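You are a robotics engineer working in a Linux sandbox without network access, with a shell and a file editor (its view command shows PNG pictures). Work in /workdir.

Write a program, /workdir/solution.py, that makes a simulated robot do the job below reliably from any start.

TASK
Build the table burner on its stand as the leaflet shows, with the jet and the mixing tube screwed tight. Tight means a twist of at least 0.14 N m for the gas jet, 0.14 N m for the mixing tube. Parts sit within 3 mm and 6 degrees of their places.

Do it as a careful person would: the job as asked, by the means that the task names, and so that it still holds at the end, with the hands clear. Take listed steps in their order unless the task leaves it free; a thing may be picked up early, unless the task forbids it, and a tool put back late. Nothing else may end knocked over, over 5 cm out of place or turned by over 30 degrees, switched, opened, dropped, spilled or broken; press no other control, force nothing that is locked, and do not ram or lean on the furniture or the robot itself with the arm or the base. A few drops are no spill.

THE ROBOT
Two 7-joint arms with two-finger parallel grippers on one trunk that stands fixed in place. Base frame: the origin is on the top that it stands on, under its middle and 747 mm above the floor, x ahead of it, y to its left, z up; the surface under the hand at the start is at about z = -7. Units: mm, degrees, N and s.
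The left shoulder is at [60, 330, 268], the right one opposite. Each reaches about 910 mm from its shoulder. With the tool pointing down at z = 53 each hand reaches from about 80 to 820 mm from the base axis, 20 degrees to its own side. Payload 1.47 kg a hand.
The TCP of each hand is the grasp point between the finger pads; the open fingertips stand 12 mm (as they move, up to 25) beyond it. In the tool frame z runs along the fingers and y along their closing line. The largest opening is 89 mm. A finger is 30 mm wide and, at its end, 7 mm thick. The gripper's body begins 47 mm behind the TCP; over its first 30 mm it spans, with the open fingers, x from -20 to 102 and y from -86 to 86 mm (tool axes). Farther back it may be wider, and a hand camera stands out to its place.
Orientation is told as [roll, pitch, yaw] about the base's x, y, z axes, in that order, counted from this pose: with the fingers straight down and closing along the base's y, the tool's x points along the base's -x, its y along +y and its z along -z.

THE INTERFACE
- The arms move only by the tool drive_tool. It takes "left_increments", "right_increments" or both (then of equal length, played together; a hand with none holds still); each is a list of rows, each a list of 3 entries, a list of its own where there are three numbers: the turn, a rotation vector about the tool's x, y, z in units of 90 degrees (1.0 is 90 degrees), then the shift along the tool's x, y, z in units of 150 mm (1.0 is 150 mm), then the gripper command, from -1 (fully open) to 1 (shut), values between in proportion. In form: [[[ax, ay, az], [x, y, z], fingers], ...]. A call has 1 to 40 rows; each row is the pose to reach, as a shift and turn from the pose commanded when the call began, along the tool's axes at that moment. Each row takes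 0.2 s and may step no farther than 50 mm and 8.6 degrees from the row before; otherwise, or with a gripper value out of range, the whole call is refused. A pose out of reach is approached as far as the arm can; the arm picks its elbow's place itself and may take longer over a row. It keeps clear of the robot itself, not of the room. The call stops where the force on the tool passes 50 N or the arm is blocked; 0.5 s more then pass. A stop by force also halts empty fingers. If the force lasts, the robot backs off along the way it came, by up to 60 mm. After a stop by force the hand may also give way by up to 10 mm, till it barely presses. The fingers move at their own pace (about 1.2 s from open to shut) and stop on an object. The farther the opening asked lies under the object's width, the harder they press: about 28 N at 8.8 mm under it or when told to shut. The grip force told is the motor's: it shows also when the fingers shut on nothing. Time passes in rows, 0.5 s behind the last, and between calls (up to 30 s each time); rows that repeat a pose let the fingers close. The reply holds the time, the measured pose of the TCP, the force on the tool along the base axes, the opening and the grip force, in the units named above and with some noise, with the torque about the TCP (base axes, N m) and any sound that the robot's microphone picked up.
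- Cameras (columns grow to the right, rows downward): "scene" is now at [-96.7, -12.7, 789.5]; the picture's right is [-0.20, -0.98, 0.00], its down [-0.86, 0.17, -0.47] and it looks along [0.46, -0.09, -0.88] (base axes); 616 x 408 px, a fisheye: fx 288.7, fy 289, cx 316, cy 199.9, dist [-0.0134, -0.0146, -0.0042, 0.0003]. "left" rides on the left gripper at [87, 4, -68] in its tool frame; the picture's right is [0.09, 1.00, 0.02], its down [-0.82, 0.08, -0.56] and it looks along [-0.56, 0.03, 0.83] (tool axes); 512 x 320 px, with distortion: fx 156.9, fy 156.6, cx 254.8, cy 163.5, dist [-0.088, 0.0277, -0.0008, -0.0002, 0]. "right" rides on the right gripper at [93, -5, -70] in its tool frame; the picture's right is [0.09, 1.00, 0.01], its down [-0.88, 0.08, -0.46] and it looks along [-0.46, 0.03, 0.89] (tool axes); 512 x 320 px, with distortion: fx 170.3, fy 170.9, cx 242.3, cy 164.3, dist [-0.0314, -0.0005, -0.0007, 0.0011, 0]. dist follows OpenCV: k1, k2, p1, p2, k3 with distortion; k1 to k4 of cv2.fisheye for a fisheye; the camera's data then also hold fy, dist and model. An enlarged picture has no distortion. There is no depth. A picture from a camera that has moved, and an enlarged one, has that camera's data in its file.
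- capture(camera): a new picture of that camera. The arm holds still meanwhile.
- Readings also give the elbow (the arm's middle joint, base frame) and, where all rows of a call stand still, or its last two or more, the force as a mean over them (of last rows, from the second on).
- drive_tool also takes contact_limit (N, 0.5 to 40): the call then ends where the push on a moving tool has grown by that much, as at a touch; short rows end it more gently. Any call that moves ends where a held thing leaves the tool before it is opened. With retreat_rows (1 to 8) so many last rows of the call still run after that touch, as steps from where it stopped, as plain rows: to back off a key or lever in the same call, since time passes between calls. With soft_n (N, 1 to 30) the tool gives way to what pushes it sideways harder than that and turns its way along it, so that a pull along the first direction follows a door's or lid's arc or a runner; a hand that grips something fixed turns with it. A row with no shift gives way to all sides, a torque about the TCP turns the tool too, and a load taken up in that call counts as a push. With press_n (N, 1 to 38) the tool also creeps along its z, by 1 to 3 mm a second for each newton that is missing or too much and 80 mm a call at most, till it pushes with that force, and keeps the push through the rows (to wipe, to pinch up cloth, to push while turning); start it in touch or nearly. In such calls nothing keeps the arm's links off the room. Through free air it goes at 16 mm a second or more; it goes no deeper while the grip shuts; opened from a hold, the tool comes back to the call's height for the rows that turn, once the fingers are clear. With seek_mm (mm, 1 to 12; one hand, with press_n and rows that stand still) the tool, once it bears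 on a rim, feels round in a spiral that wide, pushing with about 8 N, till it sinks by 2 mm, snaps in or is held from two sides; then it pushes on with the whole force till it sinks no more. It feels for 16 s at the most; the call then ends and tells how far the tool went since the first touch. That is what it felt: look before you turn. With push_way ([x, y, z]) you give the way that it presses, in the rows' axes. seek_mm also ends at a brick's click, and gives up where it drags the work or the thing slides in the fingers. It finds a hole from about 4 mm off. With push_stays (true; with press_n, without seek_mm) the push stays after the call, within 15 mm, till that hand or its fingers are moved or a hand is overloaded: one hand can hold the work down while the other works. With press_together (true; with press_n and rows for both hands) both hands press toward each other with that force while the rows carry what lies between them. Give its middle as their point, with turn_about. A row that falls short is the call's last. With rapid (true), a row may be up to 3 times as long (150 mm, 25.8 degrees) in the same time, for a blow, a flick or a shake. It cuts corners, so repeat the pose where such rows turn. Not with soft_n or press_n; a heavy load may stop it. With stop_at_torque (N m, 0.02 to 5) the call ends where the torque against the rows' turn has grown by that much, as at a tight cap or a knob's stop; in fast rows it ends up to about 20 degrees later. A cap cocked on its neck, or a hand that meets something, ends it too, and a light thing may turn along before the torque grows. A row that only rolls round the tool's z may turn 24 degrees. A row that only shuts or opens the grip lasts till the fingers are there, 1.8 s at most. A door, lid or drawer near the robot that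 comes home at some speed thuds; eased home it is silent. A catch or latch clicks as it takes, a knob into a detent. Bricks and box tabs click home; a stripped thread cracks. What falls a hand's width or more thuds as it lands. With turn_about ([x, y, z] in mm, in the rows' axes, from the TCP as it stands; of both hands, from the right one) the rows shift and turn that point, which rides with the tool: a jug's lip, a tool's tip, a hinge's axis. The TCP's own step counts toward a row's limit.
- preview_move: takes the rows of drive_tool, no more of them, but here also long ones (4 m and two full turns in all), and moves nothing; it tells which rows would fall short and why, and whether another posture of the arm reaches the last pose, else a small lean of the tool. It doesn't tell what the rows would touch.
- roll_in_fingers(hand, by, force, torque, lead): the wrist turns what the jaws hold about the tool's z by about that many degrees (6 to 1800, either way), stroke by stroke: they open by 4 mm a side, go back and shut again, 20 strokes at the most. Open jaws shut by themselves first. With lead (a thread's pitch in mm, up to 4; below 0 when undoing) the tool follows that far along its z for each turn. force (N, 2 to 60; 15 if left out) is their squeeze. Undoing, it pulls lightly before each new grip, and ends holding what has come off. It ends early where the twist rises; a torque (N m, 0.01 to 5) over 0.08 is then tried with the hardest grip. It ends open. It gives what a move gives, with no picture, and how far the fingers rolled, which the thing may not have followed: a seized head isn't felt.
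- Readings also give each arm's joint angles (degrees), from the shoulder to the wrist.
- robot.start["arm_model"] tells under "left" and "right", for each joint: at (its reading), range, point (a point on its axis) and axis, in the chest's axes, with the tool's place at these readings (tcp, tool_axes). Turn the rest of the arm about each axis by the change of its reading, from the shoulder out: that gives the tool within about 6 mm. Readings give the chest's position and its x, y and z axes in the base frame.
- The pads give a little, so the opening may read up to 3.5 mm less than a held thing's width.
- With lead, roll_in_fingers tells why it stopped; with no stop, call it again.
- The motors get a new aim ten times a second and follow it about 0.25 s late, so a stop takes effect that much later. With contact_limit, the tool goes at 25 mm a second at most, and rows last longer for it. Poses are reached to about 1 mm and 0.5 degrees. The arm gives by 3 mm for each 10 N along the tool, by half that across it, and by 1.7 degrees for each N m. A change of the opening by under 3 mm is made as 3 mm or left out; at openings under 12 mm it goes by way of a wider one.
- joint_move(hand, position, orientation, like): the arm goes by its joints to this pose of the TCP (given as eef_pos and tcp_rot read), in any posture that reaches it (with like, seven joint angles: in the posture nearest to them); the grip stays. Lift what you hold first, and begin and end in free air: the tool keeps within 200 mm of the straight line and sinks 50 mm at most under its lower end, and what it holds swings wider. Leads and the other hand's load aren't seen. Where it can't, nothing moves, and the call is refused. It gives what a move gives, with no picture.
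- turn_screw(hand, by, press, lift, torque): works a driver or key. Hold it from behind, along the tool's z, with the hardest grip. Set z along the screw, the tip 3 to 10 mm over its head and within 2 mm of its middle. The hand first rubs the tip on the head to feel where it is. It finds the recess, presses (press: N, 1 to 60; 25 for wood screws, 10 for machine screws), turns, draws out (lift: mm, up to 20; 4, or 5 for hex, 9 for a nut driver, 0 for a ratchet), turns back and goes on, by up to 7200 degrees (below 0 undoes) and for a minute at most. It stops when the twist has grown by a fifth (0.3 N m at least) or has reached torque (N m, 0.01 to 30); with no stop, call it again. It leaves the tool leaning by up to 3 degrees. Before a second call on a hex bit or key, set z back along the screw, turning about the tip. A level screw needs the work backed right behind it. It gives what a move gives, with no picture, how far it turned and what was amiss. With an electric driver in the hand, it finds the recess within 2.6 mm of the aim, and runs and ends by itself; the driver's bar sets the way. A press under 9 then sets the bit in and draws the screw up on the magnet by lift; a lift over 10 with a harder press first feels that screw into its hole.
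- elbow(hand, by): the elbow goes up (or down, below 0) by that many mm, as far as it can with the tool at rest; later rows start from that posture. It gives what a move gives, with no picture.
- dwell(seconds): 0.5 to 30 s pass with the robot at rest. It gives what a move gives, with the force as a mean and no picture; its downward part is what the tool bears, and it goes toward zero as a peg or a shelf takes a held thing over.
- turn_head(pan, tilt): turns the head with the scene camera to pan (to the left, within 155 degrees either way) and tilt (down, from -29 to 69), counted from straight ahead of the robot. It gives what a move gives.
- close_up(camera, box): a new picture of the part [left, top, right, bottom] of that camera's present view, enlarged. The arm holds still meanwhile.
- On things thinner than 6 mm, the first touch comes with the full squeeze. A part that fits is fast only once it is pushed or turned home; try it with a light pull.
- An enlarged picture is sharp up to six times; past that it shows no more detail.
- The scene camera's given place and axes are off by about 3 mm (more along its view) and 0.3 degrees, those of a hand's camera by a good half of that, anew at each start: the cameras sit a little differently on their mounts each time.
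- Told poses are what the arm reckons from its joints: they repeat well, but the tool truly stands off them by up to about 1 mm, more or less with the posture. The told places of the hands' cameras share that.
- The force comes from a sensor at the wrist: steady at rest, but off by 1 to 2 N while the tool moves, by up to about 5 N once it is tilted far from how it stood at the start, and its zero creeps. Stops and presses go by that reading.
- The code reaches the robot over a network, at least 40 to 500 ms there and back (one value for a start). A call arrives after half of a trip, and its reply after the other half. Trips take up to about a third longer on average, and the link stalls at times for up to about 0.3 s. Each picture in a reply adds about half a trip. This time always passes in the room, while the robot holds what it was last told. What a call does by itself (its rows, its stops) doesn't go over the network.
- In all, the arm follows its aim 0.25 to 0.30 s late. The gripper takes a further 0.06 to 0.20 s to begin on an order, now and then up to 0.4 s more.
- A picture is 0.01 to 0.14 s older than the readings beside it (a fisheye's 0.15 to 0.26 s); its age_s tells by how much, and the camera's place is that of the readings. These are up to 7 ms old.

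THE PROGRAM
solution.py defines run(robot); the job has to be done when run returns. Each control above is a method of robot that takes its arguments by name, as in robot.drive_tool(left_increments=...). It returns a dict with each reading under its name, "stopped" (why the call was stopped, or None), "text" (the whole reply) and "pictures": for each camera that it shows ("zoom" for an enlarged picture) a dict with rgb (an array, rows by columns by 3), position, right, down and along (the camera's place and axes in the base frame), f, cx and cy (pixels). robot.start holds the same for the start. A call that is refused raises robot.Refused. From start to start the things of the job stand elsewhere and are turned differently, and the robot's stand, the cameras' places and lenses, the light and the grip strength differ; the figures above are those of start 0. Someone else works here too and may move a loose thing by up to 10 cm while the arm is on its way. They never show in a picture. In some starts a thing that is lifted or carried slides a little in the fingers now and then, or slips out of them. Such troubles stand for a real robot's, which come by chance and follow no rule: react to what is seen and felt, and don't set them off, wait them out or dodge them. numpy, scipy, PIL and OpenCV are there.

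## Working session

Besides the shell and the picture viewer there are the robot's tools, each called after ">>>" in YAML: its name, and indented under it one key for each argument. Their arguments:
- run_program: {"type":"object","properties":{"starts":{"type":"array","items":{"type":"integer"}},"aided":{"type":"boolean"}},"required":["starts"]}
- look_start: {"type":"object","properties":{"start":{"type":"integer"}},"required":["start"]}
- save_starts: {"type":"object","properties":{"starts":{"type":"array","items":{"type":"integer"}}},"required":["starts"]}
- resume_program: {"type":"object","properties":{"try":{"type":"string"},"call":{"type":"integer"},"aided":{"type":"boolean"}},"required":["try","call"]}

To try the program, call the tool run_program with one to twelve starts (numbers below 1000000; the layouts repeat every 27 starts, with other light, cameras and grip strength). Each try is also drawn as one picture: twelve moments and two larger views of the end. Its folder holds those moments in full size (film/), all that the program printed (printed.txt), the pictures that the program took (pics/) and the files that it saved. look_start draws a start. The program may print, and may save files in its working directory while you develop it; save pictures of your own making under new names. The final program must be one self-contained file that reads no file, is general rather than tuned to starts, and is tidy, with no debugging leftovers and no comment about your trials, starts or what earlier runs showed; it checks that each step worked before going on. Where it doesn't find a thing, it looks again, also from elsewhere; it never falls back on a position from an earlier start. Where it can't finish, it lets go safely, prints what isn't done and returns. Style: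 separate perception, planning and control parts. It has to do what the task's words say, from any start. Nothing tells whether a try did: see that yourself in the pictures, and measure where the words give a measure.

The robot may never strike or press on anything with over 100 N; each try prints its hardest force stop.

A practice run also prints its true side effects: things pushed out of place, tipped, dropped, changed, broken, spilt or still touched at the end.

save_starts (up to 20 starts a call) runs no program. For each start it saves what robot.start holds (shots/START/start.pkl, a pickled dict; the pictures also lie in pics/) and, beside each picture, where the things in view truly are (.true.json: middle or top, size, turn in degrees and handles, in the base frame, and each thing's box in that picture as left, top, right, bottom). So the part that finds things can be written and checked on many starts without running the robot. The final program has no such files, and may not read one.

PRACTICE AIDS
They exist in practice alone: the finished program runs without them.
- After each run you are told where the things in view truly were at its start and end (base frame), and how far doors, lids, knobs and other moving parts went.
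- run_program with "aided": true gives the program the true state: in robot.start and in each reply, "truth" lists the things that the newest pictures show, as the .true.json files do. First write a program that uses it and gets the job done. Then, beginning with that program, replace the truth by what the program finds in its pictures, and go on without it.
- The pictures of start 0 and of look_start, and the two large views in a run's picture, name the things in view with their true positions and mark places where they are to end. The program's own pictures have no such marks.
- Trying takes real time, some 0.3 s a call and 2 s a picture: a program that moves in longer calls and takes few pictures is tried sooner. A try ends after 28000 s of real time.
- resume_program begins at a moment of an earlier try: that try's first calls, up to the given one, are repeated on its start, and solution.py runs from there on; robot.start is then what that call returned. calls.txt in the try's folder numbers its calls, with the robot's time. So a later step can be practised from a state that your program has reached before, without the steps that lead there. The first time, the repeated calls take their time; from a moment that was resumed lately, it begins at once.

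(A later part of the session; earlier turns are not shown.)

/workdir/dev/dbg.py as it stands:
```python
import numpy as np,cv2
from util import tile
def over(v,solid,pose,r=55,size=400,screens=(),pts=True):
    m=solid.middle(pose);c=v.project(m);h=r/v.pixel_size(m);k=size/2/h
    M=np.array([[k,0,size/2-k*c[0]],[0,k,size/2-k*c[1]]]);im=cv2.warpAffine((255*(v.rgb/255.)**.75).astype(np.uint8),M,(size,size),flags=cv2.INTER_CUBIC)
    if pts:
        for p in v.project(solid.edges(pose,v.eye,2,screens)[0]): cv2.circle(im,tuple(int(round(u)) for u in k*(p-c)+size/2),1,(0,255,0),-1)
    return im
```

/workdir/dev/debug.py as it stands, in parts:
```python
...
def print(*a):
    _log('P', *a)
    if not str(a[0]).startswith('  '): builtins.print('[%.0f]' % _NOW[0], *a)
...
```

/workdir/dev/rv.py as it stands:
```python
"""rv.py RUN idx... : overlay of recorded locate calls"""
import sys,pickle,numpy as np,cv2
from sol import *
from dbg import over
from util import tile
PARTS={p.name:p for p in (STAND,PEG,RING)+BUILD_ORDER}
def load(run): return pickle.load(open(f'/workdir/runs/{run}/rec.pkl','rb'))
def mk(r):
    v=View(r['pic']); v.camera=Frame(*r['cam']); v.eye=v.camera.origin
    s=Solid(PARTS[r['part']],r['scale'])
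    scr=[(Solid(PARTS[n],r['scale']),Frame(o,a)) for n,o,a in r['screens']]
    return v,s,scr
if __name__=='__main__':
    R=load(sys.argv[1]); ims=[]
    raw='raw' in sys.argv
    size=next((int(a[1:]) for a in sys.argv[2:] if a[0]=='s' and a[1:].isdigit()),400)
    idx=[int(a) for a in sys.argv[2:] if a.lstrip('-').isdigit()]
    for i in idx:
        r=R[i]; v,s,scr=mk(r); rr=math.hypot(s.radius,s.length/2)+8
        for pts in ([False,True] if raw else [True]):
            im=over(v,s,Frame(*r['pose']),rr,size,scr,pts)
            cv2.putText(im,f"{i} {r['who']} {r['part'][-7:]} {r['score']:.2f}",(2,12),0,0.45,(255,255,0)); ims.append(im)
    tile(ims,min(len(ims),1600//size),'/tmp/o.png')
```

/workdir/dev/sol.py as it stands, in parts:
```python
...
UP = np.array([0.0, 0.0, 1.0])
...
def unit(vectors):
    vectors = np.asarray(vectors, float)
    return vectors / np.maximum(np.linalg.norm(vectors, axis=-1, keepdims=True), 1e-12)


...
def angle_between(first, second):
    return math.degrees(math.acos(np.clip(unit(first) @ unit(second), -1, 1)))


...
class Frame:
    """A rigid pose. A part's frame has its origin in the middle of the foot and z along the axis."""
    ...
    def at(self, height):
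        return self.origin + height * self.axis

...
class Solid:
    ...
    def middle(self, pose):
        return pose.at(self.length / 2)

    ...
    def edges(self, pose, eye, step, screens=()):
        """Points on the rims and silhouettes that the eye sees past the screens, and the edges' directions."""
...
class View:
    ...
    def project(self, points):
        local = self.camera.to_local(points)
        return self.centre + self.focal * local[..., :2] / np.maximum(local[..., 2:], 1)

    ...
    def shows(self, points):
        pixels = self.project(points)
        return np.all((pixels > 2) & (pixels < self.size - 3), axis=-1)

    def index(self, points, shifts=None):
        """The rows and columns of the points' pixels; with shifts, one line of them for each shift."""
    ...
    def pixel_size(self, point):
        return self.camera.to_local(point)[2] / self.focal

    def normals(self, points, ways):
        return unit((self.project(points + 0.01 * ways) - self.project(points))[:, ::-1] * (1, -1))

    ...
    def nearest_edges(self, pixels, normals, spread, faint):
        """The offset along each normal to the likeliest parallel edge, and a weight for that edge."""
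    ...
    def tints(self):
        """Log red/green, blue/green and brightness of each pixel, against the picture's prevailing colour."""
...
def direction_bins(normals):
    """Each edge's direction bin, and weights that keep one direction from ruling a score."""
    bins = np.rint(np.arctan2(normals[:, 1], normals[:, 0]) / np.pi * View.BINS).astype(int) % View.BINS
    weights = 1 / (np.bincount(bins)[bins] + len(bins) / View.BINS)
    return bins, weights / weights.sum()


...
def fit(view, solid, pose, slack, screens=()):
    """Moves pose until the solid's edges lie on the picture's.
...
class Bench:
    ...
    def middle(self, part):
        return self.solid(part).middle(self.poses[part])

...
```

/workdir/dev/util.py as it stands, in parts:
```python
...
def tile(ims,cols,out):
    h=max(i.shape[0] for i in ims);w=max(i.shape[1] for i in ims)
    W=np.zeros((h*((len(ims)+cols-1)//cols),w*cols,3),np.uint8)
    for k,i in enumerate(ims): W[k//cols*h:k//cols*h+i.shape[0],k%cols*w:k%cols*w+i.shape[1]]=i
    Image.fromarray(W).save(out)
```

```bash
cd /workdir/runs && awk -F'[][]' '$2>=740 && $2<=770' 021_start103/log.txt | grep "T glass\|drive" | cut -c1-125; grep CAL 021_start103/log.txt; awk -F'[][]' '$2>=804 && $2<=900' 021_start103/log.txt | grep -v "  \. \|PREVIEW" | cut -c1-175 | head -30; cd ../dev; python3 rv.py 021_start103 89 90 95 99 raw s400 2>&1 | tail -1
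```

```text
[ 743]   . drive l {'contact_limit': 4} [300.2, -216.8, 106.1] [0.1, 0.1, 100.0] F [0.8, -1.4, -0.2] w 64.7 0.1 
[ 745]   . drive l  [300.4, -216.6, 106.0] [-0.4, 0.2, 100.0] F [0.6, -1.4, -0.4] w 52.8 22.4 
[ 747]   . drive l  [300.2, -216.8, 156.1] [-0.1, -0.2, 100.0] F [0.2, -1.5, -1.0] w 52.8 21.9 
[ 747]   T glass chimney [300.0, -216.0, 119.0] tilt 1
[ 753]   . drive l  [232.1, -5.5, 359.8] [-0.1, 0.0, 99.9] F [0.9, -1.6, -1.0] w 52.8 21.2 
[ 753]   T glass chimney [232.0, -5.0, 323.0] tilt 0
[ 759]   . drive l  [232.5, -8.9, 259.7] [0.3, 1.7, 100.0] F [0.5, -1.3, -0.9] w 52.8 21.7 
[ 759]   T glass chimney [233.0, -9.0, 223.0] tilt 2
[ 761]   . drive l  [232.6, -7.9, 251.9] [-0.3, 1.3, 99.9] F [0.7, -1.3, -0.7] w 52.8 22.1 
[ 761]   T glass chimney [233.0, -8.0, 215.0] tilt 1
[ 765]   . drive l {'contact_limit': 3} [233.1, -9.5, 242.2] [-0.3, 1.4, 99.9] F [0.9, -1.5, 0.5] w 52.8 22.3  stopped in row
[ 765]   T glass chimney [233.0, -10.0, 205.0] tilt 1
[ 766]   . drive l {'contact_limit': 5} [233.4, -9.2, 241.8] [0.1, 1.3, 99.9] F [0.9, -1.3, 1.1] w 52.8 22.3  stopped in row 
[ 766]   T glass chimney [233.0, -9.0, 205.0] tilt 1
[ 768]   . drive l  [231.6, -8.5, 260.5] [0.2, 1.3, 100.0] F [0.6, -1.9, -0.6] w 52.8 22.2 
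[ 768]   T glass chimney [232.0, -9.0, 223.0] tilt 1
[  75]  CAL [233.56  -5.39  26.25] scale 1.0738 [ 1.76 -0.55 -4.1 ] [-0.11 -0.34  3.86] miss 0.42
[ 805]   T clay burner head [234.0, -8.0, 153.0] tilt 4
[ 805]   T tall mantle [234.0, -11.0, 185.0] tilt 4
[ 805]   T glass chimney [233.0, -11.0, 224.0] tilt 1
[ 805]   T gas jet [234.0, -6.0, 58.0] tilt 0
[ 805] P Setback: the glass chimney does not go in.
[ 809]   T glass chimney [233.0, -11.0, 314.0] tilt 1
[ 817]   T glass chimney [375.0, 299.0, 333.0] tilt 3
[ 821]   T glass chimney [321.0, 487.0, 284.0] tilt 3
[ 821]  SWING-LOADED [-12.   7.   5.   1.   6.  -4.  -7.] dist 1
[ 822]   T glass chimney [322.0, 487.0, 284.0] tilt 2
[ 822]  CARRIED [-2.  1.  1.  0.  1. -1. -2.]
[ 832]   T glass chimney [399.0, 179.0, 174.0] tilt 3
[ 834]   T glass chimney [361.0, 104.0, 105.0] tilt 1
[ 834]  SWING-LOADED [ 30.  -2. -30.   0.  -9.   0.   7.] dist 1
[ 836]   T glass chimney [361.0, 102.0, 105.0] tilt 1
[ 836]  CARRIED [-1. -0.  1.  0.  0. -0. -0.]
[ 837]  LOC120 <genexpr> glass chimney score 0.66 foot [360.51 104.67  44.11] d [ 0.2  -0.15  0.8 ] az 117 tilt 0.1 dang 0.1
[ 837]  LOC121 <genexpr> glass chimney score 0.49 foot [360.16 105.14  41.69] d [-0.27  1.89  8.35] az 95 tilt 1.6 dang 1.4
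[ 837]  LOC122 <genexpr> glass chimney score 0.44 foot [360.14 105.21  33.19] d [-2.61  5.04  9.63] az 118 tilt 5.2 dang 5.0
[ 837]  LOC123 <genexpr> glass chimney score 0.36 foot [356.68 116.8    7.82] d [-1.42  5.92 -5.84] az -70 tilt 6.2 dang 6.4
[ 837]  INHAND [-4.32 -0.63 97.92] [  1.13   0.09 -57.29]
[ 841]   T glass chimney [361.0, 103.0, 64.0] tilt 1
[ 844]   T glass chimney [361.0, 103.0, 58.0] tilt 1
[ 846]   T glass chimney [361.0, 102.0, 58.0] tilt 0
[ 850]  LOC124 review_burner burner stand score 0.78 foot [232.45  -5.53  -1.35] d [-0.33  0.19  0.32] az 21 tilt 0.1 dang 0.1
[ 850]  LOC125 inspect_seat glass chimney score 0.18 foot [232.09 -11.36 131.35] d [-0.76 -6.47  0.94] az -122 tilt 0.7 dang 0.7
[ 850]  LOC126 inspect_seat tall mantle score 0.79 foot [232.78  -9.7  158.33] d [ 0.43 -6.23  0.46] az -87 tilt 4.2 dang 4.2
[ 850]  LOC127 inspect_seat clay burner head score 0.37 foot [233.1  -12.09 144.27] d [ 0.75 -7.32  5.26] az -82 tilt 3.2 dang 3.2
[ 850]  LOC128 inspect_seat pierced gallery score 0.55 foot [233.05  -5.57 111.03] d [ 0.55 -1.13 -0.08] az -93 tilt 3.2 dang 3.2
[ 855]  FIND glass chimney [360.75 102.64  -1.67] az -35 tilt 0.1 0.48 2.0s
```

View /tmp/o.png

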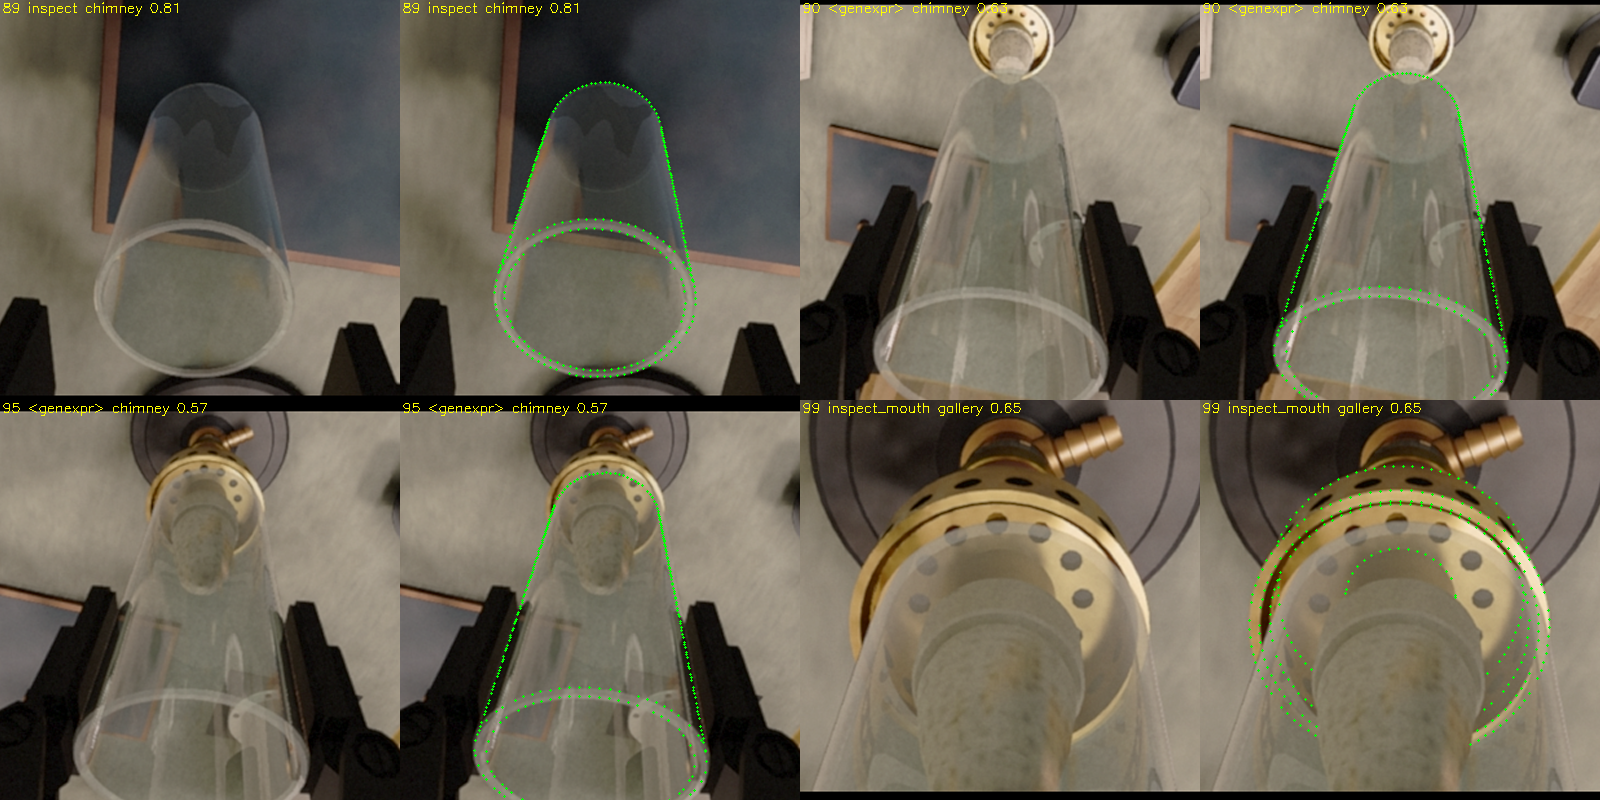

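```bash
cd /workdir/dev && cat > zf.py <<'E'
from rv import *
R=load(sys.argv[1]); ims=[]
for i in map(int,sys.argv[2:]):
    r=R[i]; v,s,scr=mk(r); pose=Frame(*r['pose'])
    pts,_=s.edges(pose,v.eye,3)
    for h in (0,s.length):
        c=v.project(pose.at(h)); rad=1.35*s.radius/v.pixel_size(pose.at(h)); k=260/rad
        im=cv2.warpAffine(np.uint8(v.rgb),np.array([[k,0,260-k*c[0]],[0,k,260-k*c[1]]]),(520,520),flags=cv2.INTER_CUBIC)
        for p in (v.project(pts)-c)*k+260: cv2.circle(im,tuple(int(round(x)) for x in p),1,(0,255,0),-1)
        ims.append(im)
tile(ims[0::2]+ims[1::2],len(ims)//2,'/tmp/o.png')
E
python3 zf.py 021_start103 89 90 95
```

```text
(no output)
```

View /tmp/o.png

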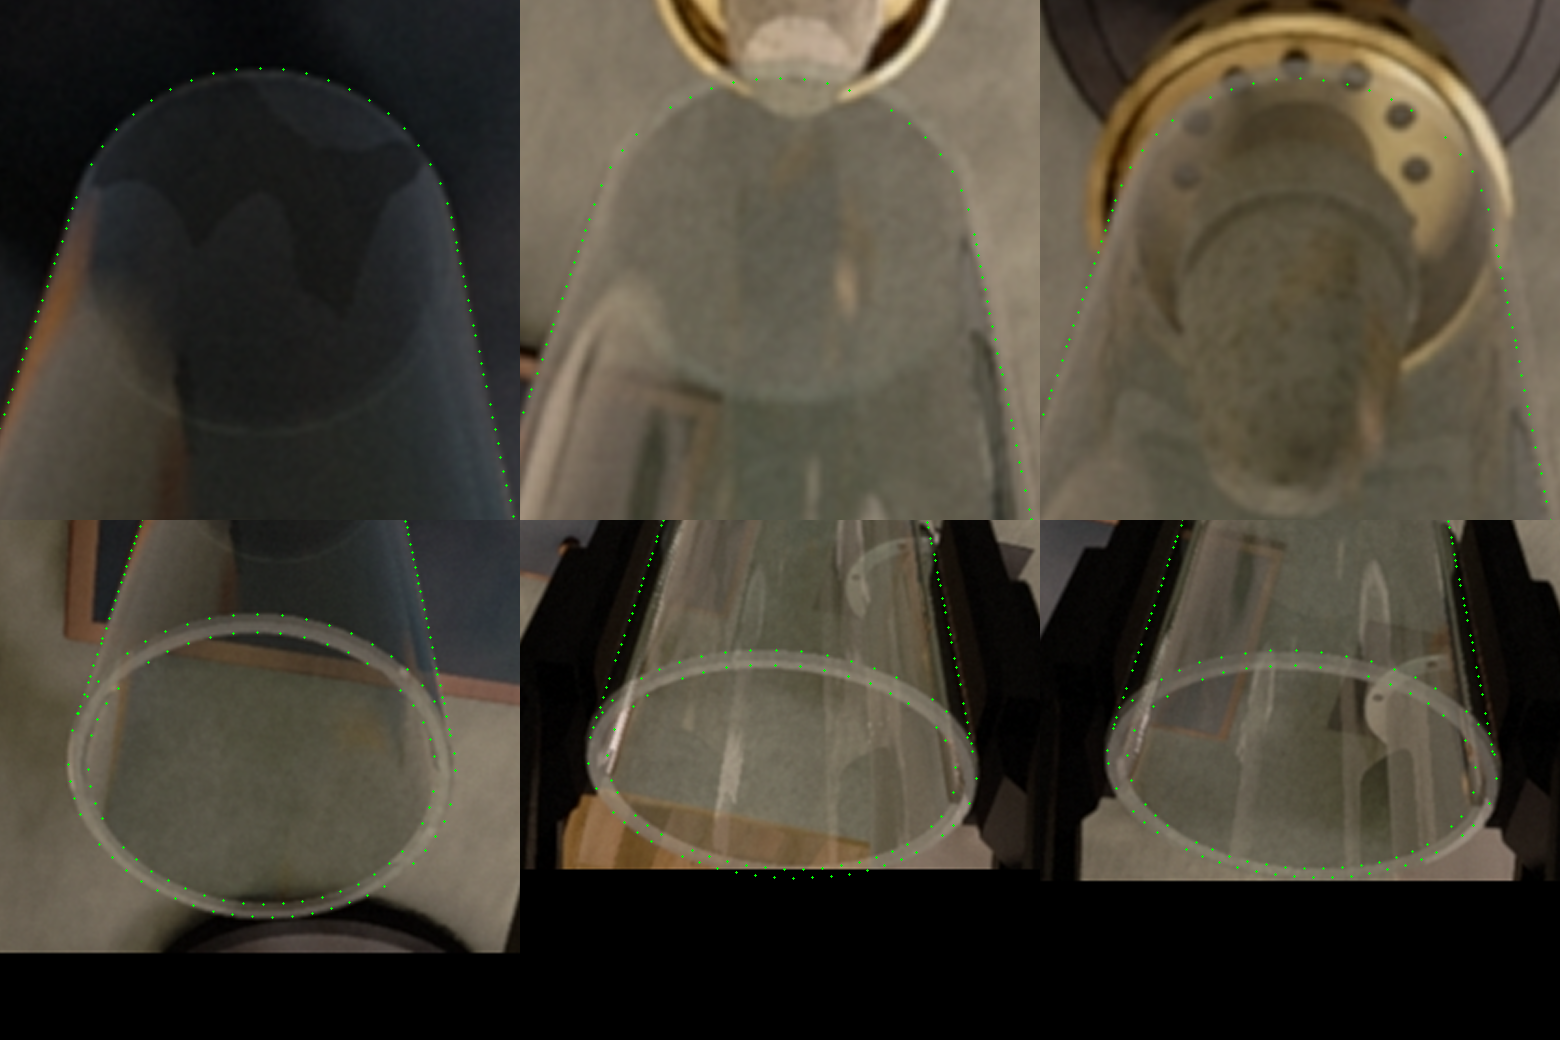

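```bash
cd /workdir/dev && grep "LOC.*inspect glass" ../runs/021_start100/log.txt | cut -c1-150; python3 rv.py 021_start97 73 77 83 raw s520; sed -n 260,351p src/30_perception.py
```

```text
[ 621]  LOC71 inspect glass chimney score 0.63 foot [ 363.59 -113.48   11.67] d [ -0.    -3.09 -10.93] az 65 tilt 90.4 dang 0.6
[ 644]  LOC75 inspect glass chimney score 0.66 foot [ 367.36 -112.35   23.3 ] d [ 2.93 -1.65 -1.54] az 66 tilt 92.9 dang 2.5
[ 661]  LOC76 inspect glass chimney score 0.60 foot [ 366.64 -110.13   22.01] d [0.36 1.8  1.55] az 65 tilt 89.7 dang 3.4
[ 666]  LOC77 inspect glass chimney score 0.63 foot [ 366.16 -111.18   21.19] d [-0.37 -1.11 -0.26] az 65 tilt 89.1 dang 0.6
[ 671]  LOC78 inspect glass chimney score 0.69 foot [ 366.02 -111.29   21.2 ] d [-0.18 -0.08 -0.36] az 65 tilt 89.5 dang 0.4
[ 713]  LOC83 inspect glass chimney score 0.81 foot [181.56  60.57  -2.37] d [ 1.16  0.32 -0.71] az -135 tilt 0.2 dang 0.2
[ 716]  LOC84 inspect glass chimney score 0.90 foot [181.38  60.41  -2.42] d [-0.19 -0.16 -0.06] az -136 tilt 0.2 dang 0.2
def shortlist(solid, scanned, count):
    return [solid.centred(middle, axis) for _, middle, axis in sorted(scanned, key=lambda hit: -hit[0])[:count]]


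def is_standing(pose):
    return abs(pose.axis[2]) > math.cos(math.radians(6))


def resting_axes(solid, tilts):
    """The directions in which a solid's axis may point at these tilts, close enough together for a scan."""
    turns = round(solid.length * 0.5) + 18
    return [direction(360 * k / turns, tilt) for tilt in tilts for k in range(turns if tilt % 180 else 1)]


def best_of(sightings):
    return max(sightings, key=lambda sighting: sighting.score)


def locate(view, solid, guess, reach, slack, screens=()):
    """Finds the solid near a guess. reach is how far to search: across the view, along it and in tilt."""
    step = 2.0
    sight = Frame.along(solid.middle(guess), solid.middle(guess) - view.eye)
    layers = [sight.to_world(grid_around(depth * UP, reach[0], step))
              for depth in np.linspace(-reach[1], reach[1], 2 * round(reach[1] / 5) + 1)]
    axes = [unit(guess.axes @ (np.radians(lean) + UP)) for lean in grid_around(np.zeros(3), reach[2], 6)]
    scanned = [hit for layer in layers for axis in axes for hit in scan(view, solid, axis, layer, step, screens)]
    best = best_of(fit(view, solid, pose, slack, screens) for pose in (guess, *shortlist(solid, scanned, 5)))
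    return Sighting(best.pose.facing(guess.axes[:, 0]), best.score)


def locate_any_way_up(view, solid, tilts, guess, reach):
    """Finds the solid, at whichever of the tilts, on the level on which the guess rests."""
    step = 2.0
    floor = grid_around(solid.middle(guess) - UP * solid.depth_under_middle(guess.axis), reach, step)
    poses = []
    for tilt in tilts:
        scanned = [hit for axis in resting_axes(solid, (tilt,))
                   for hit in scan(view, solid, axis, floor + UP * solid.depth_under_middle(axis), step)[:1]]
        poses += shortlist(solid, scanned, 4)
    return best_of(fit(view, solid, pose, (5, 3, 8)) for pose in poses)


def find_holes(view, solid, pose):
    """Rolls the pose about its axis so that its x points at one of the four air holes."""
    wall, height, size = solid.holes
    facing = pose.facing(view.eye - pose.origin)
    bearings, around = np.meshgrid(np.radians(range(-60, 60)), np.radians(range(0, 360, 15)), indexing="ij")
    angle = bearings + np.arcsin(size * np.cos(around) / wall)
    rims = facing.to_world(np.dstack([wall * np.cos(angle), wall * np.sin(angle), height + size * np.sin(around)]))
    points, ways = rims.reshape(-1, 3), unit(np.roll(rims, -1, 1) - np.roll(rims, 1, 1)).reshape(-1, 3)
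    spread = max(0.25 / view.pixel_size(pose.at(height)), 0.6)
    _, weights = view.nearest_edges(view.project(points), view.normals(points, ways), spread, solid.faint_edge)
    scores = weights.reshape(bearings.shape).mean(1)
    bearing = math.degrees(bearings[scores.argmax(), 0])
    return Sighting(pose.facing(facing.axes @ direction(bearing)), float(scores.max()))


def orient_by_holes(view, solid, pose):
    """The pose with its x at an air hole, and end for end if the holes clearly say so."""
    as_is, other_way = find_holes(view, solid, pose), find_holes(view, solid, solid.reversed(pose))
    return best_of([Sighting(pose, 0.35), as_is, Sighting(other_way.pose, 0.7 * other_way.score)]).pose


def calibrate(looks):
    """Solves for the hand cameras' mounting errors from several looks at one thing.

    A look is the camera's number, its told frame, and the thing's place in that frame as found with its nominal
    size. Returns the thing's place, its scale, the cameras' corrections and the worst miss.
    """
    leeway = np.r_[[1e3] * 3, 0.1, ([1.5] * 3 + [0.003] * 3) * len(SIDES)]
    rows, values = [np.diag(1 / leeway)], [(np.arange(len(leeway)) == 3) / leeway]
    for number, camera, sight in looks:
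        weight = np.diag([4.0, 4.0, 2.0]) @ Frame.along(sight, sight).axes.T
        mounting = np.kron(np.eye(len(SIDES))[number], np.c_[-np.eye(3), np.cross(np.eye(3), sight)])
        rows.append(weight @ np.c_[camera.axes.T, -sight, mounting])
        values.append(weight @ camera.axes.T @ camera.origin)
    solution = np.linalg.lstsq(np.concatenate(rows), np.concatenate(values), rcond=None)[0]
    miss = max(np.linalg.norm(row @ solution - value) / 4 for row, value in zip(rows[1:], values[1:]))
    errors = solution[4:].reshape(-1, 6)
    corrections = [Frame(error[:3], Rotation.from_rotvec(error[3:]).as_matrix()) for error in errors]
    return solution[:3], float(solution[3]), corrections, miss


def likeness(tints, part):
    """How well each tint suits the part's material, 0 to 1."""
    if part.tint is GLASS:
        return np.clip(-tints[..., 0] / 0.025, 0, 1) * np.clip((0.22 - tints[..., 1]) / 0.1, 0, 1)
    tint = np.float32(part.tint)
    leeway = np.float32([0.07, 0.08, 0.3]) + np.float32([0.15, 0.3, 0.5]) * np.hypot(*tint[:2])
    return np.exp(-0.5 * np.sum(((tints - tint) / leeway) ** 2, -1))
```

View /tmp/o.png

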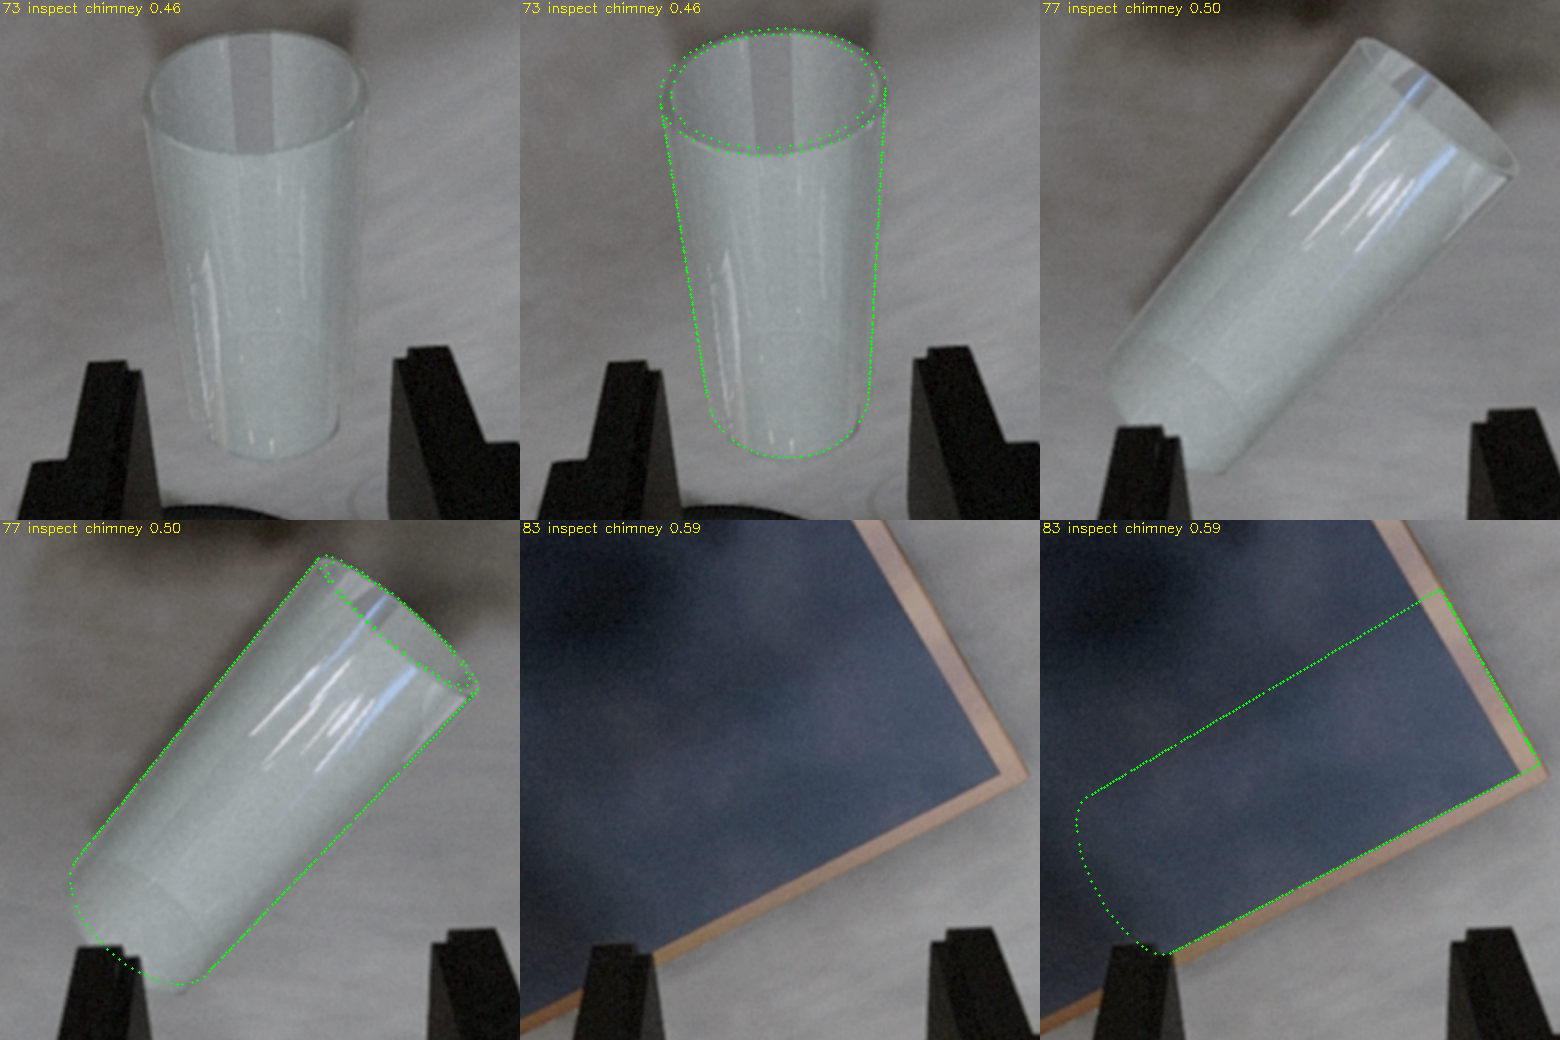

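```bash
cd /workdir/dev && ls ../runs/021_start97 ../runs/021_start97/pics | head -20; sed -n 95,212p src/35_survey.py
```

```text
../runs/021_start97:
calls.txt
film
film.png
log.txt
pics
printed.txt
rec.pkl
solution.py

../runs/021_start97/pics:
000_left.json
000_left.png
000_right.json
000_right.png
000_scene.json
000_scene.png
002_scene.json
002_scene.png
005_zoom.json
        """The convex outlines, on a level plane, of the mask's large patches; largest first."""
        kernel = np.ones((round(14 / self.pixel) | 1,) * 2, np.uint8)
        mask = cv2.medianBlur(mask.astype(np.uint8), 5)
        mask = cv2.morphologyEx(cv2.morphologyEx(mask, cv2.MORPH_CLOSE, kernel), cv2.MORPH_OPEN, kernel)
        contours, _ = cv2.findContours(mask, cv2.RETR_EXTERNAL, cv2.CHAIN_APPROX_SIMPLE)
        return [self.view.cast(cv2.approxPolyDP(cv2.convexHull(contour), 6, True)[:, 0], height)
                for contour in sorted(contours, key=cv2.contourArea, reverse=True)
                if cv2.contourArea(contour) * self.pixel ** 2 > 100 ** 2]

    def boards(self):
        felt = (self.tints[..., 1] - self.tints[..., 0] > 0.15) & (self.tints[..., 2] < 0)
        side, found = BOARD_SIDE * self.bench.scale, []
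        for outline in self._patches(felt, self.bench.table + BOARD_HEIGHT):
            centre, size, angle = cv2.minAreaRect(outline[:, :2].astype(np.float32))
            if 0.6 * side < min(size) and max(size) < 1.4 * side:
                found.append(Slab(Frame(np.r_[centre, self.bench.table], turn_about(UP, angle)), side, side))
        return found

    def leaflet(self):
        """The leaflet's footprint, from the lower edge of its bright sheet at the back of the table."""
        back = self.spots[(self.spots[:, 0] > self.REGION[0][1] - 120) & (abs(self.spots[:, 1]) < 200)]
        paper = np.percentile(self.tints[self.view.index(back)][:, 2], 75)
        for outline in self._patches(self.tints[..., 2] > 0.7 * paper, self.bench.table):
            spans = np.roll(outline, -1, 0) - outline
            middles = outline + spans / 2
            for k in np.flatnonzero(middles[:, 0] < outline[:, 0].mean()):
                width = np.linalg.norm(spans[k])
                if 250 < width < 550 and abs(spans[k, 1]) > 0.9 * width and middles[k, 0] > 300:
                    away = unit(np.cross(spans[k], UP)) * np.sign(spans[k, 1])
                    front = Frame.along(middles[k], UP, away)
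                    corners = front.to_local(outline)
                    ends = corners[corners[:, 0] < 25, 1]
                    width = np.ptp(ends)
                    centre = front.to_world(np.array([LEAFLET_DEPTH * width, ends.min() + ends.max(), 0]) / 2)
                    return Slab(Frame(centre, front.axes), LEAFLET_DEPTH * width, width)
        return None

    def account_for(self, part, pose):
        """Takes a found thing's edges out of later searches."""
        points, _ = self.bench.solid(part).edges(pose, self.view.eye, 3.0)
        cv2.fillConvexPoly(self.unexplained, cv2.convexHull(np.int32(self.view.project(points) + 0.5)), 0)

    def skip_unchanged(self, earlier):
        """Takes all that looks as it did in an earlier view from the same place out of later searches."""
        changed = np.uint8(abs(self.tints - earlier.tints()).max(2) > 0.07)
        self.unexplained *= cv2.dilate(cv2.erode(changed, np.ones((3, 3))), np.ones((13, 13)))

    def _likely_spots(self, solid, suited, count):
        """The places round which the picture has the most edges on suited pixels."""
        window = (round(2.4 * solid.radius / self.pixel) | 1,) * 2
        evidence = cv2.blur(edge_strength(self.view.ridges, solid.faint_edge) * suited, window)
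        spots = self.spots[self.bench.leaflet.outside_by(self.spots) > 0]
        spots[:, 2] = self.bench.ground(spots)
        strengths = evidence[self.view.index(spots + UP * min(solid.radius, solid.length / 2))]
        return spots[np.argsort(-strengths)[:np.clip(np.sum(strengths > 1e-4), 1, count)]]

    def _grounded(self, solid, pose):
        """Slides a standing pose along the line of sight until it rests on a board, or else on the table."""
        bench, middle = self.bench, solid.middle(pose)
        on_board, on_table = (self.view.cast(self.view.project(middle[None]), bench.table + rise + solid.length / 2)[0]
                              for rise in (BOARD_HEIGHT * bench.scale, 0))
        borne = any(board.outside_by(on_board) < solid.radius / 2 for board in bench.boards)
        return pose.shifted((on_board if borne else on_table) - middle)

    def check(self, part, pose):
        """Fits the part from a pose, and scores it by its edges and its colour."""
        solid = self.bench.solid(part)
        sighting = fit(self.view, solid, pose, (5, 0.5, 0.1 if is_standing(pose) else 8))
        middle = solid.middle(sighting.pose)
        points, _ = solid.edges(sighting.pose, self.view.eye, 2.0)
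        tint = np.median(self.tints[self.view.index(middle + 0.85 * (points - middle))], axis=0)
        return Sighting(self._grounded(solid, sighting.pose) if is_standing(pose) else sighting.pose,
                        sighting.score * float(0.5 + 0.5 * likeness(tint, part)))

    def sightings(self, part, tilts):
        """The best matches for the part at any of the tilts."""
        solid = self.bench.solid(part)
        axes = resting_axes(solid, tilts)
        suited = np.float32(likeness(self.tints, part)) * self.unexplained
        self.view.attend(cv2.dilate(np.minimum(0.3 * self.unexplained + 1.5 * suited, 1), np.ones((3, 3))))
        spots = self._likely_spots(solid, suited, 4000 if len(axes) > 1 else 20000)
        tiles = np.floor(spots[:, :2] / self.TILE) @ (1, 1000)
        scanned = []
        for tile in np.unique(tiles):
            hits = [hit for axis in axes for hit in
                    scan(self.view, solid, axis, spots[tiles == tile] + UP * solid.depth_under_middle(axis), self.STEP)]
            scanned += sorted(hits, key=lambda hit: -hit[0])[:self.SHORTLIST // 3]
        return [self.check(part, pose) for pose in shortlist(solid, scanned, self.SHORTLIST)]

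    def suspects(self, part, count):
        """Up to so many poses, well apart, at which the part may lie; the likeliest first."""
        for other, pose in self.bench.poses.items():
            if other is not STAND:
                self.account_for(other, pose)
        poses = []
        while len(poses) < count:
            sighting = best_of(self.sightings(part, (0,)) + self.sightings(part, part.tilts))
            if sighting.score < 0.8 * self.LEAST:
                break
            poses.append(sighting.pose)
            self.account_for(part, sighting.pose)
        return poses

    def find(self, part):
        """The likeliest sighting of the part. A thing that is still in its last place is not searched for."""
        known, found = self.bench.poses.get(part), []
        if known:
            again = self.check(part, known)
            if again.pose.distance_to(known) < 6:
                found.append(Sighting(known, again.score))
                if again.score > self.SURE:
                    return found[0]
        found += self.sightings(part, (0,))
        if part.tilts and best_of(found).score < 0.6:
            found += [Sighting(lying.pose, 0.9 * lying.score) for lying in self.sightings(part, part.tilts)]
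        return best_of(found)
```

```bash
cd /workdir/dev && export OMP_NUM_THREADS=1 OPENBLAS_NUM_THREADS=1 && ls ../runs | cut -c1-3 | uniq -c | tr '\n' ' ' && cat > gl.py <<'E'
"""collect chimney records"""
import pickle,glob,sys,numpy as np
out=[]
for d in sorted(glob.glob('/workdir/runs/0*')):
    if int(d.split('/')[-1][:3])<13: continue
    try: R=pickle.load(open(d+'/rec.pkl','rb'))
    except Exception: continue
    for i,r in enumerate(R):
        if r['part']=='glass chimney':
            r['run']=d.split('/')[-1]; r['i']=i; out.append(r)
pickle.dump(out,open('/tmp/glass.pkl','wb'))
import collections; print(collections.Counter(r['who'] for r in out))
E
python3 gl.py; ls -la /tmp/glass.pkl; free -g | head -2
```

```text
      1 003       1 004       1 005       1 006       1 007       1 008       1 009       1 010      12 011      10 012       1 013       1 014       1 015       2 016       2 017      12 018      12 019      12 020      12 021 Counter({'inspect': 281, '<genexpr>': 208, 'inspect_seat': 59, 'inspect_grip': 42})
-rw-r--r-- 1 agent agent 214046297 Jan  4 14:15 /tmp/glass.pkl
               total        used        free      shared  buff/cache   available
Mem:               3           0           0           0           2           3
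```

```bash
cd /workdir/dev && export OMP_NUM_THREADS=1 OPENBLAS_NUM_THREADS=1 && cat > gl2.py <<'E'
from rv import *
np.set_printoptions(precision=2,suppress=True,linewidth=200)
R=[r for r in pickle.load(open('/tmp/glass.pkl','rb')) if r['who']=='inspect']
rows=[]
for r in R:
    v,s,scr=mk(r); sg=fit(v,s,Frame(*r['pose']),(3,3,2),scr); pose=sg.pose; mid=s.middle(pose)
    pts,ways=s.edges(pose,v.eye,1.5,scr); sh=v.shows(pts)
    if sh.sum()<20: continue
    n=v.normals(pts,ways)[sh]; pts=pts[sh]
    _,w=v.nearest_edges(v.project(pts),n,max(.3/v.pixel_size(mid),.6),s.faint_edge)
    bw=direction_bins(n)[1]
    rel=v.project(pts)-v.project(mid); a=unit(v.project(pose.at(s.length))-v.project(pose.origin)); b=a[::-1]*(1,-1)
    # sides: by normal direction
    na,nb=n@a,n@b
    sec=np.where(abs(na)>abs(nb),(rel@a>0)*1,2+(rel@b>0))
    m=np.array([w[sec==k].mean() if (sec==k).any() else np.nan for k in range(4)])
    t=v.tints()
    inner=np.median(t[v.index(mid+0.5*(pts-mid))],axis=0); outer=np.median(t[v.index(mid+1.3*(pts-mid))],axis=0)
    dd=np.median(t[v.index(mid+0.6*(pts-mid))]-t[v.index(mid+1.25*(pts-mid))],axis=0)
    rows.append((r['run'],r['i'],mid,angle_between(pose.axis,UP),sg.score,m,dd))
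pickle.dump(rows,open('/tmp/gl2.pkl','wb'))
E
python3 gl2.py; python3 - <<'E'
import pickle,numpy as np
np.set_printoptions(precision=2,suppress=True,linewidth=200)
rows=pickle.load(open('/tmp/gl2.pkl','rb'))
for run,i,mid,tilt,sc,m,dd in rows:
    g=np.exp(np.nanmean(np.log(m+1e-3)))
    if (0.38<sc<0.68): print(run[1:].replace('_start','/'),i,mid.round().astype(int),'%3.0f'%tilt,'sc %.2f g %.2f'%(sc,g),m,'rg %.3f'%dd[0])
print(np.percentile([r[6][0] for r in rows if r[4]>=.68],[0,10,50,90,100]),np.percentile([np.nanmin(r[5]) for r in rows if r[4]>=.68],[0,10,50,90,100]))
E
```

```text
14/2 105 [277  -5 175]   1 sc 0.66 g 0.67 [0.58 0.79 0.63 0.68] rg 0.018
14/2 106 [277  -5 175]   1 sc 0.61 g 0.63 [0.56 0.6  0.66 0.7 ] rg 0.008
14/2 111 [278  -5 175]   0 sc 0.67 g 0.68 [0.62 0.76 0.66 0.67] rg 0.017
14/2 112 [278  -5 175]   1 sc 0.68 g 0.70 [0.76 0.69 0.68 0.69] rg 0.014
18/55 76 [ 407 -292   62]   0 sc 0.62 g 0.61 [0.54 0.54 0.6  0.81] rg -0.017
18/55 77 [ 407 -292   63]   0 sc 0.68 g 0.69 [0.73 0.73 0.6  0.72] rg -0.046
19/69 69 [ 385 -260   47]   0 sc 0.63 g 0.65 [0.82 0.58 0.6  0.6 ] rg -0.039
19/69 70 [ 385 -260   47]   0 sc 0.62 g 0.69 [0.98 0.54 0.69 0.62] rg -0.043
19/69 74 [ 328 -104   19]  94 sc 0.64 g 0.64 [0.52 0.65 0.53 0.96] rg -0.083
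19/69 75 [344 152  34] 100 sc 0.53 g 0.41 [0.24 0.76 0.18 0.84] rg -0.103
19/69 80 [ 280 -417   34]  83 sc 0.40 g 0.27 [0.23 0.95 0.12 0.18] rg 0.016
19/69 81 [231 156  49]  91 sc 0.51 g 0.36 [0.13 0.78 0.9  0.18] rg -0.102
19/69 87 [ 327 -105   18]  90 sc 0.63 g 0.65 [0.61 0.69 0.95 0.45] rg -0.073
19/69 92 [ 378 -390   32]  94 sc 0.47 g 0.33 [0.7  0.13 0.94 0.13] rg -0.086
19/69 93 [ 254 -429   45]  81 sc 0.41 g 0.25 [0.95 0.16 0.09 0.31] rg -0.135
19/69 100 [ 327 -105   18]  90 sc 0.66 g 0.67 [0.68 0.69 0.45 0.97] rg -0.073
19/69 101 [344 153  28]  78 sc 0.47 g 0.35 [0.91 0.09 0.82 0.22] rg -0.072
19/69 102 [338 167  33]  94 sc 0.48 g 0.45 [0.7  0.52 0.72 0.15] rg -0.158
19/69 106 [ 327 -105   18]  90 sc 0.64 g 0.67 [0.67 0.67 0.47 0.96] rg -0.074
19/69 108 [209 162  30]  87 sc 0.48 g 0.37 [0.7  0.16 0.18 0.9 ] rg -0.099
19/69 115 [225 162  43]  92 sc 0.43 g 0.29 [0.06 0.58 0.89 0.22] rg -0.095
19/69 119 [ 243 -429   28]  85 sc 0.42 g 0.32 [0.66 0.13 0.15 0.8 ] rg -0.107
19/69 124 [ 327 -105   18]  90 sc 0.65 g 0.65 [0.69 0.58 0.46 0.96] rg -0.074
19/69 125 [344 152  34] 102 sc 0.47 g 0.42 [0.23 0.86 0.18 0.84] rg -0.077
19/69 127 [ 314 -298   26] 101 sc 0.42 g 0.32 [0.22 0.55 0.11 0.77] rg -0.113
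19/69 129 [ 247 -426   31]  89 sc 0.40 g 0.33 [0.61 0.19 0.11 0.89] rg -0.109
19/69 130 [218 162  37]  86 sc 0.44 g 0.33 [0.92 0.21 0.19 0.34] rg -0.113
19/69 138 [ 327 -105   18]  90 sc 0.63 g 0.66 [0.65 0.71 0.43 0.96] rg -0.072
19/69 139 [344 153  33] 103 sc 0.48 g 0.39 [0.19 0.85 0.18 0.82] rg -0.080
19/69 144 [ 326 -105   18]  90 sc 0.66 g 0.67 [0.71 0.67 0.96 0.45] rg -0.072
19/69 148 [322 158  24]  92 sc 0.45 g 0.31 [0.26 0.98 0.17 0.22] rg -0.036
19/69 150 [ 251 -429   44]  81 sc 0.42 g 0.29 [0.94 0.19 0.13 0.31] rg -0.128
19/69 156 [ 327 -105   18]  90 sc 0.62 g 0.64 [0.66 0.59 0.44 0.96] rg -0.074
19/69 158 [338 160  23]  89 sc 0.44 g 0.33 [0.98 0.08 0.93 0.14] rg -0.171
19/69 162 [ 254 -422   34]  90 sc 0.39 g 0.31 [0.58 0.1  0.16 0.95] rg -0.124
19/69 163 [231 157  44]  93 sc 0.44 g 0.39 [0.13 0.72 0.94 0.24] rg -0.105
19/69 165 [ 248 -430   47]  81 sc 0.39 g 0.23 [0.93 0.15 0.08 0.26] rg -0.121
19/69 166 [ 315 -314   31]  96 sc 0.46 g 0.35 [0.21 0.73 0.11 0.93] rg -0.100
19/73 80 [388 -65  21]  89 sc 0.64 g 0.67 [0.67 0.5  0.91 0.67] rg -0.061
19/73 81 [388 -65  21]  89 sc 0.65 g 0.69 [0.71 0.52 0.92 0.66] rg -0.064
19/73 82 [388 -65  21]  90 sc 0.66 g 0.70 [0.69 0.55 0.91 0.69] rg -0.080
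20/87 103 [ 536 -336   24]  89 sc 0.55 g 0.61 [0.5  0.57 0.76 0.62] rg -0.040
20/87 104 [ 536 -336   24]  90 sc 0.57 g 0.58 [0.32 0.61 0.81 0.7 ] rg -0.042
20/91 80 [ 532 -300   23]  90 sc 0.60 g 0.66 [0.88 0.62 0.6  0.59] rg -0.055
20/91 81 [ 532 -300   22]  90 sc 0.55 g 0.56 [0.49 0.62 0.72 0.45] rg -0.054
20/91 82 [ 533 -300   21]  90 sc 0.61 g 0.63 [0.57 0.63 0.73 0.58] rg -0.057
21/100 71 [385 -67  11]  90 sc 0.62 g 0.61 [0.77 0.39 0.68 0.69] rg -0.052
21/100 75 [388 -66  21]  93 sc 0.65 g 0.67 [0.63 0.74 0.89 0.49] rg -0.064
21/100 76 [388 -64  23]  89 sc 0.59 g 0.68 [0.77 0.38 0.91 0.79] rg -0.052
21/100 77 [388 -65  22]  89 sc 0.63 g 0.68 [0.68 0.48 0.9  0.74] rg -0.057
21/97 73 [ 139 -160   14]  90 sc 0.46 g 0.48 [0.44 0.68 0.69 0.26] rg -0.069
21/97 77 [ 138 -161   11]  91 sc 0.50 g 0.37 [0.58 0.07 0.94 0.44] rg -0.092
21/97 80 [238 -73  35]  78 sc 0.41 g 0.17 [0.77 0.02 0.29 0.21] rg 0.010
21/97 81 [ 271 -174   15]  79 sc 0.41 g 0.25 [0.99 0.28 0.2  0.07] rg -0.000
21/97 82 [435 211  19]  88 sc 0.52 g 0.35 [0.82 0.24 0.9  0.08] rg -0.173
21/97 83 [326 214  33]  90 sc 0.53 g 0.40 [0.85 0.19 0.17 0.93] rg -0.150
21/97 95 [ 138 -162   11]  91 sc 0.49 g 0.35 [0.6  0.06 0.92 0.43] rg -0.092
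21/97 98 [ 251 -169   18] 102 sc 0.39 g 0.21 [0.16 0.98 0.13 0.1 ] rg 0.003
21/97 109 [ 139 -161   17]  92 sc 0.45 g 0.48 [0.41 0.6  0.71 0.3 ] rg -0.073
21/97 113 [ 139 -161   12]  91 sc 0.51 g 0.35 [0.61 0.05 0.94 0.46] rg -0.095
21/97 118 [328 214  35]  90 sc 0.55 g 0.46 [0.95 0.26 0.2  0.91] rg -0.144
21/97 125 [229 314   8]  78 sc 0.40 g 0.13 [0.99 0.26 0.03 0.03] rg 0.003
21/97 133 [ 138 -161   11]  89 sc 0.50 g 0.30 [0.03 0.6  0.46 0.94] rg -0.097
21/97 147 [ 139 -161   12]  89 sc 0.48 g 0.28 [0.02 0.61 0.43 0.93] rg -0.097
21/97 150 [264 -53  10]  79 sc 0.41 g 0.30 [0.92 0.42 0.11 0.18] rg -0.003
21/97 152 [ 370 -280   42] 103 sc 0.49 g 0.32 [ nan 0.54 0.96 0.06] rg -0.173
21/97 156 [ 139 -161   11]  91 sc 0.49 g 0.33 [0.58 0.05 0.93 0.46] rg -0.093
21/97 158 [247 -62  11]  84 sc 0.43 g 0.32 [0.89 0.39 0.18 0.17] rg 0.005
21/97 159 [ 274 -166    3] 102 sc 0.38 g 0.22 [0.16 0.9  0.1  0.16] rg -0.000
21/97 160 [317 215  26]  90 sc 0.45 g 0.37 [0.77 0.17 0.17 0.87] rg -0.146
21/97 164 [ 191 -372   27]  95 sc 0.39 g 0.21 [0.14 0.02 0.78 0.83] rg 0.053
21/97 166 [229 313   6]  78 sc 0.40 g 0.14 [0.99 0.27 0.04 0.03] rg 0.003
21/97 173 [ 138 -161   10]  89 sc 0.49 g 0.30 [0.03 0.61 0.44 0.93] rg -0.096
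21/97 182 [ 138 -161   12]  91 sc 0.50 g 0.41 [0.61 0.1  0.91 0.48] rg -0.096
21/97 187 [415 313  13]  86 sc 0.44 g 0.28 [0.5  0.1  0.91 0.14] rg -0.213
[-0.09 -0.06 -0.03  0.02  0.05] [0.44 0.6  0.75 0.89 0.94]
```

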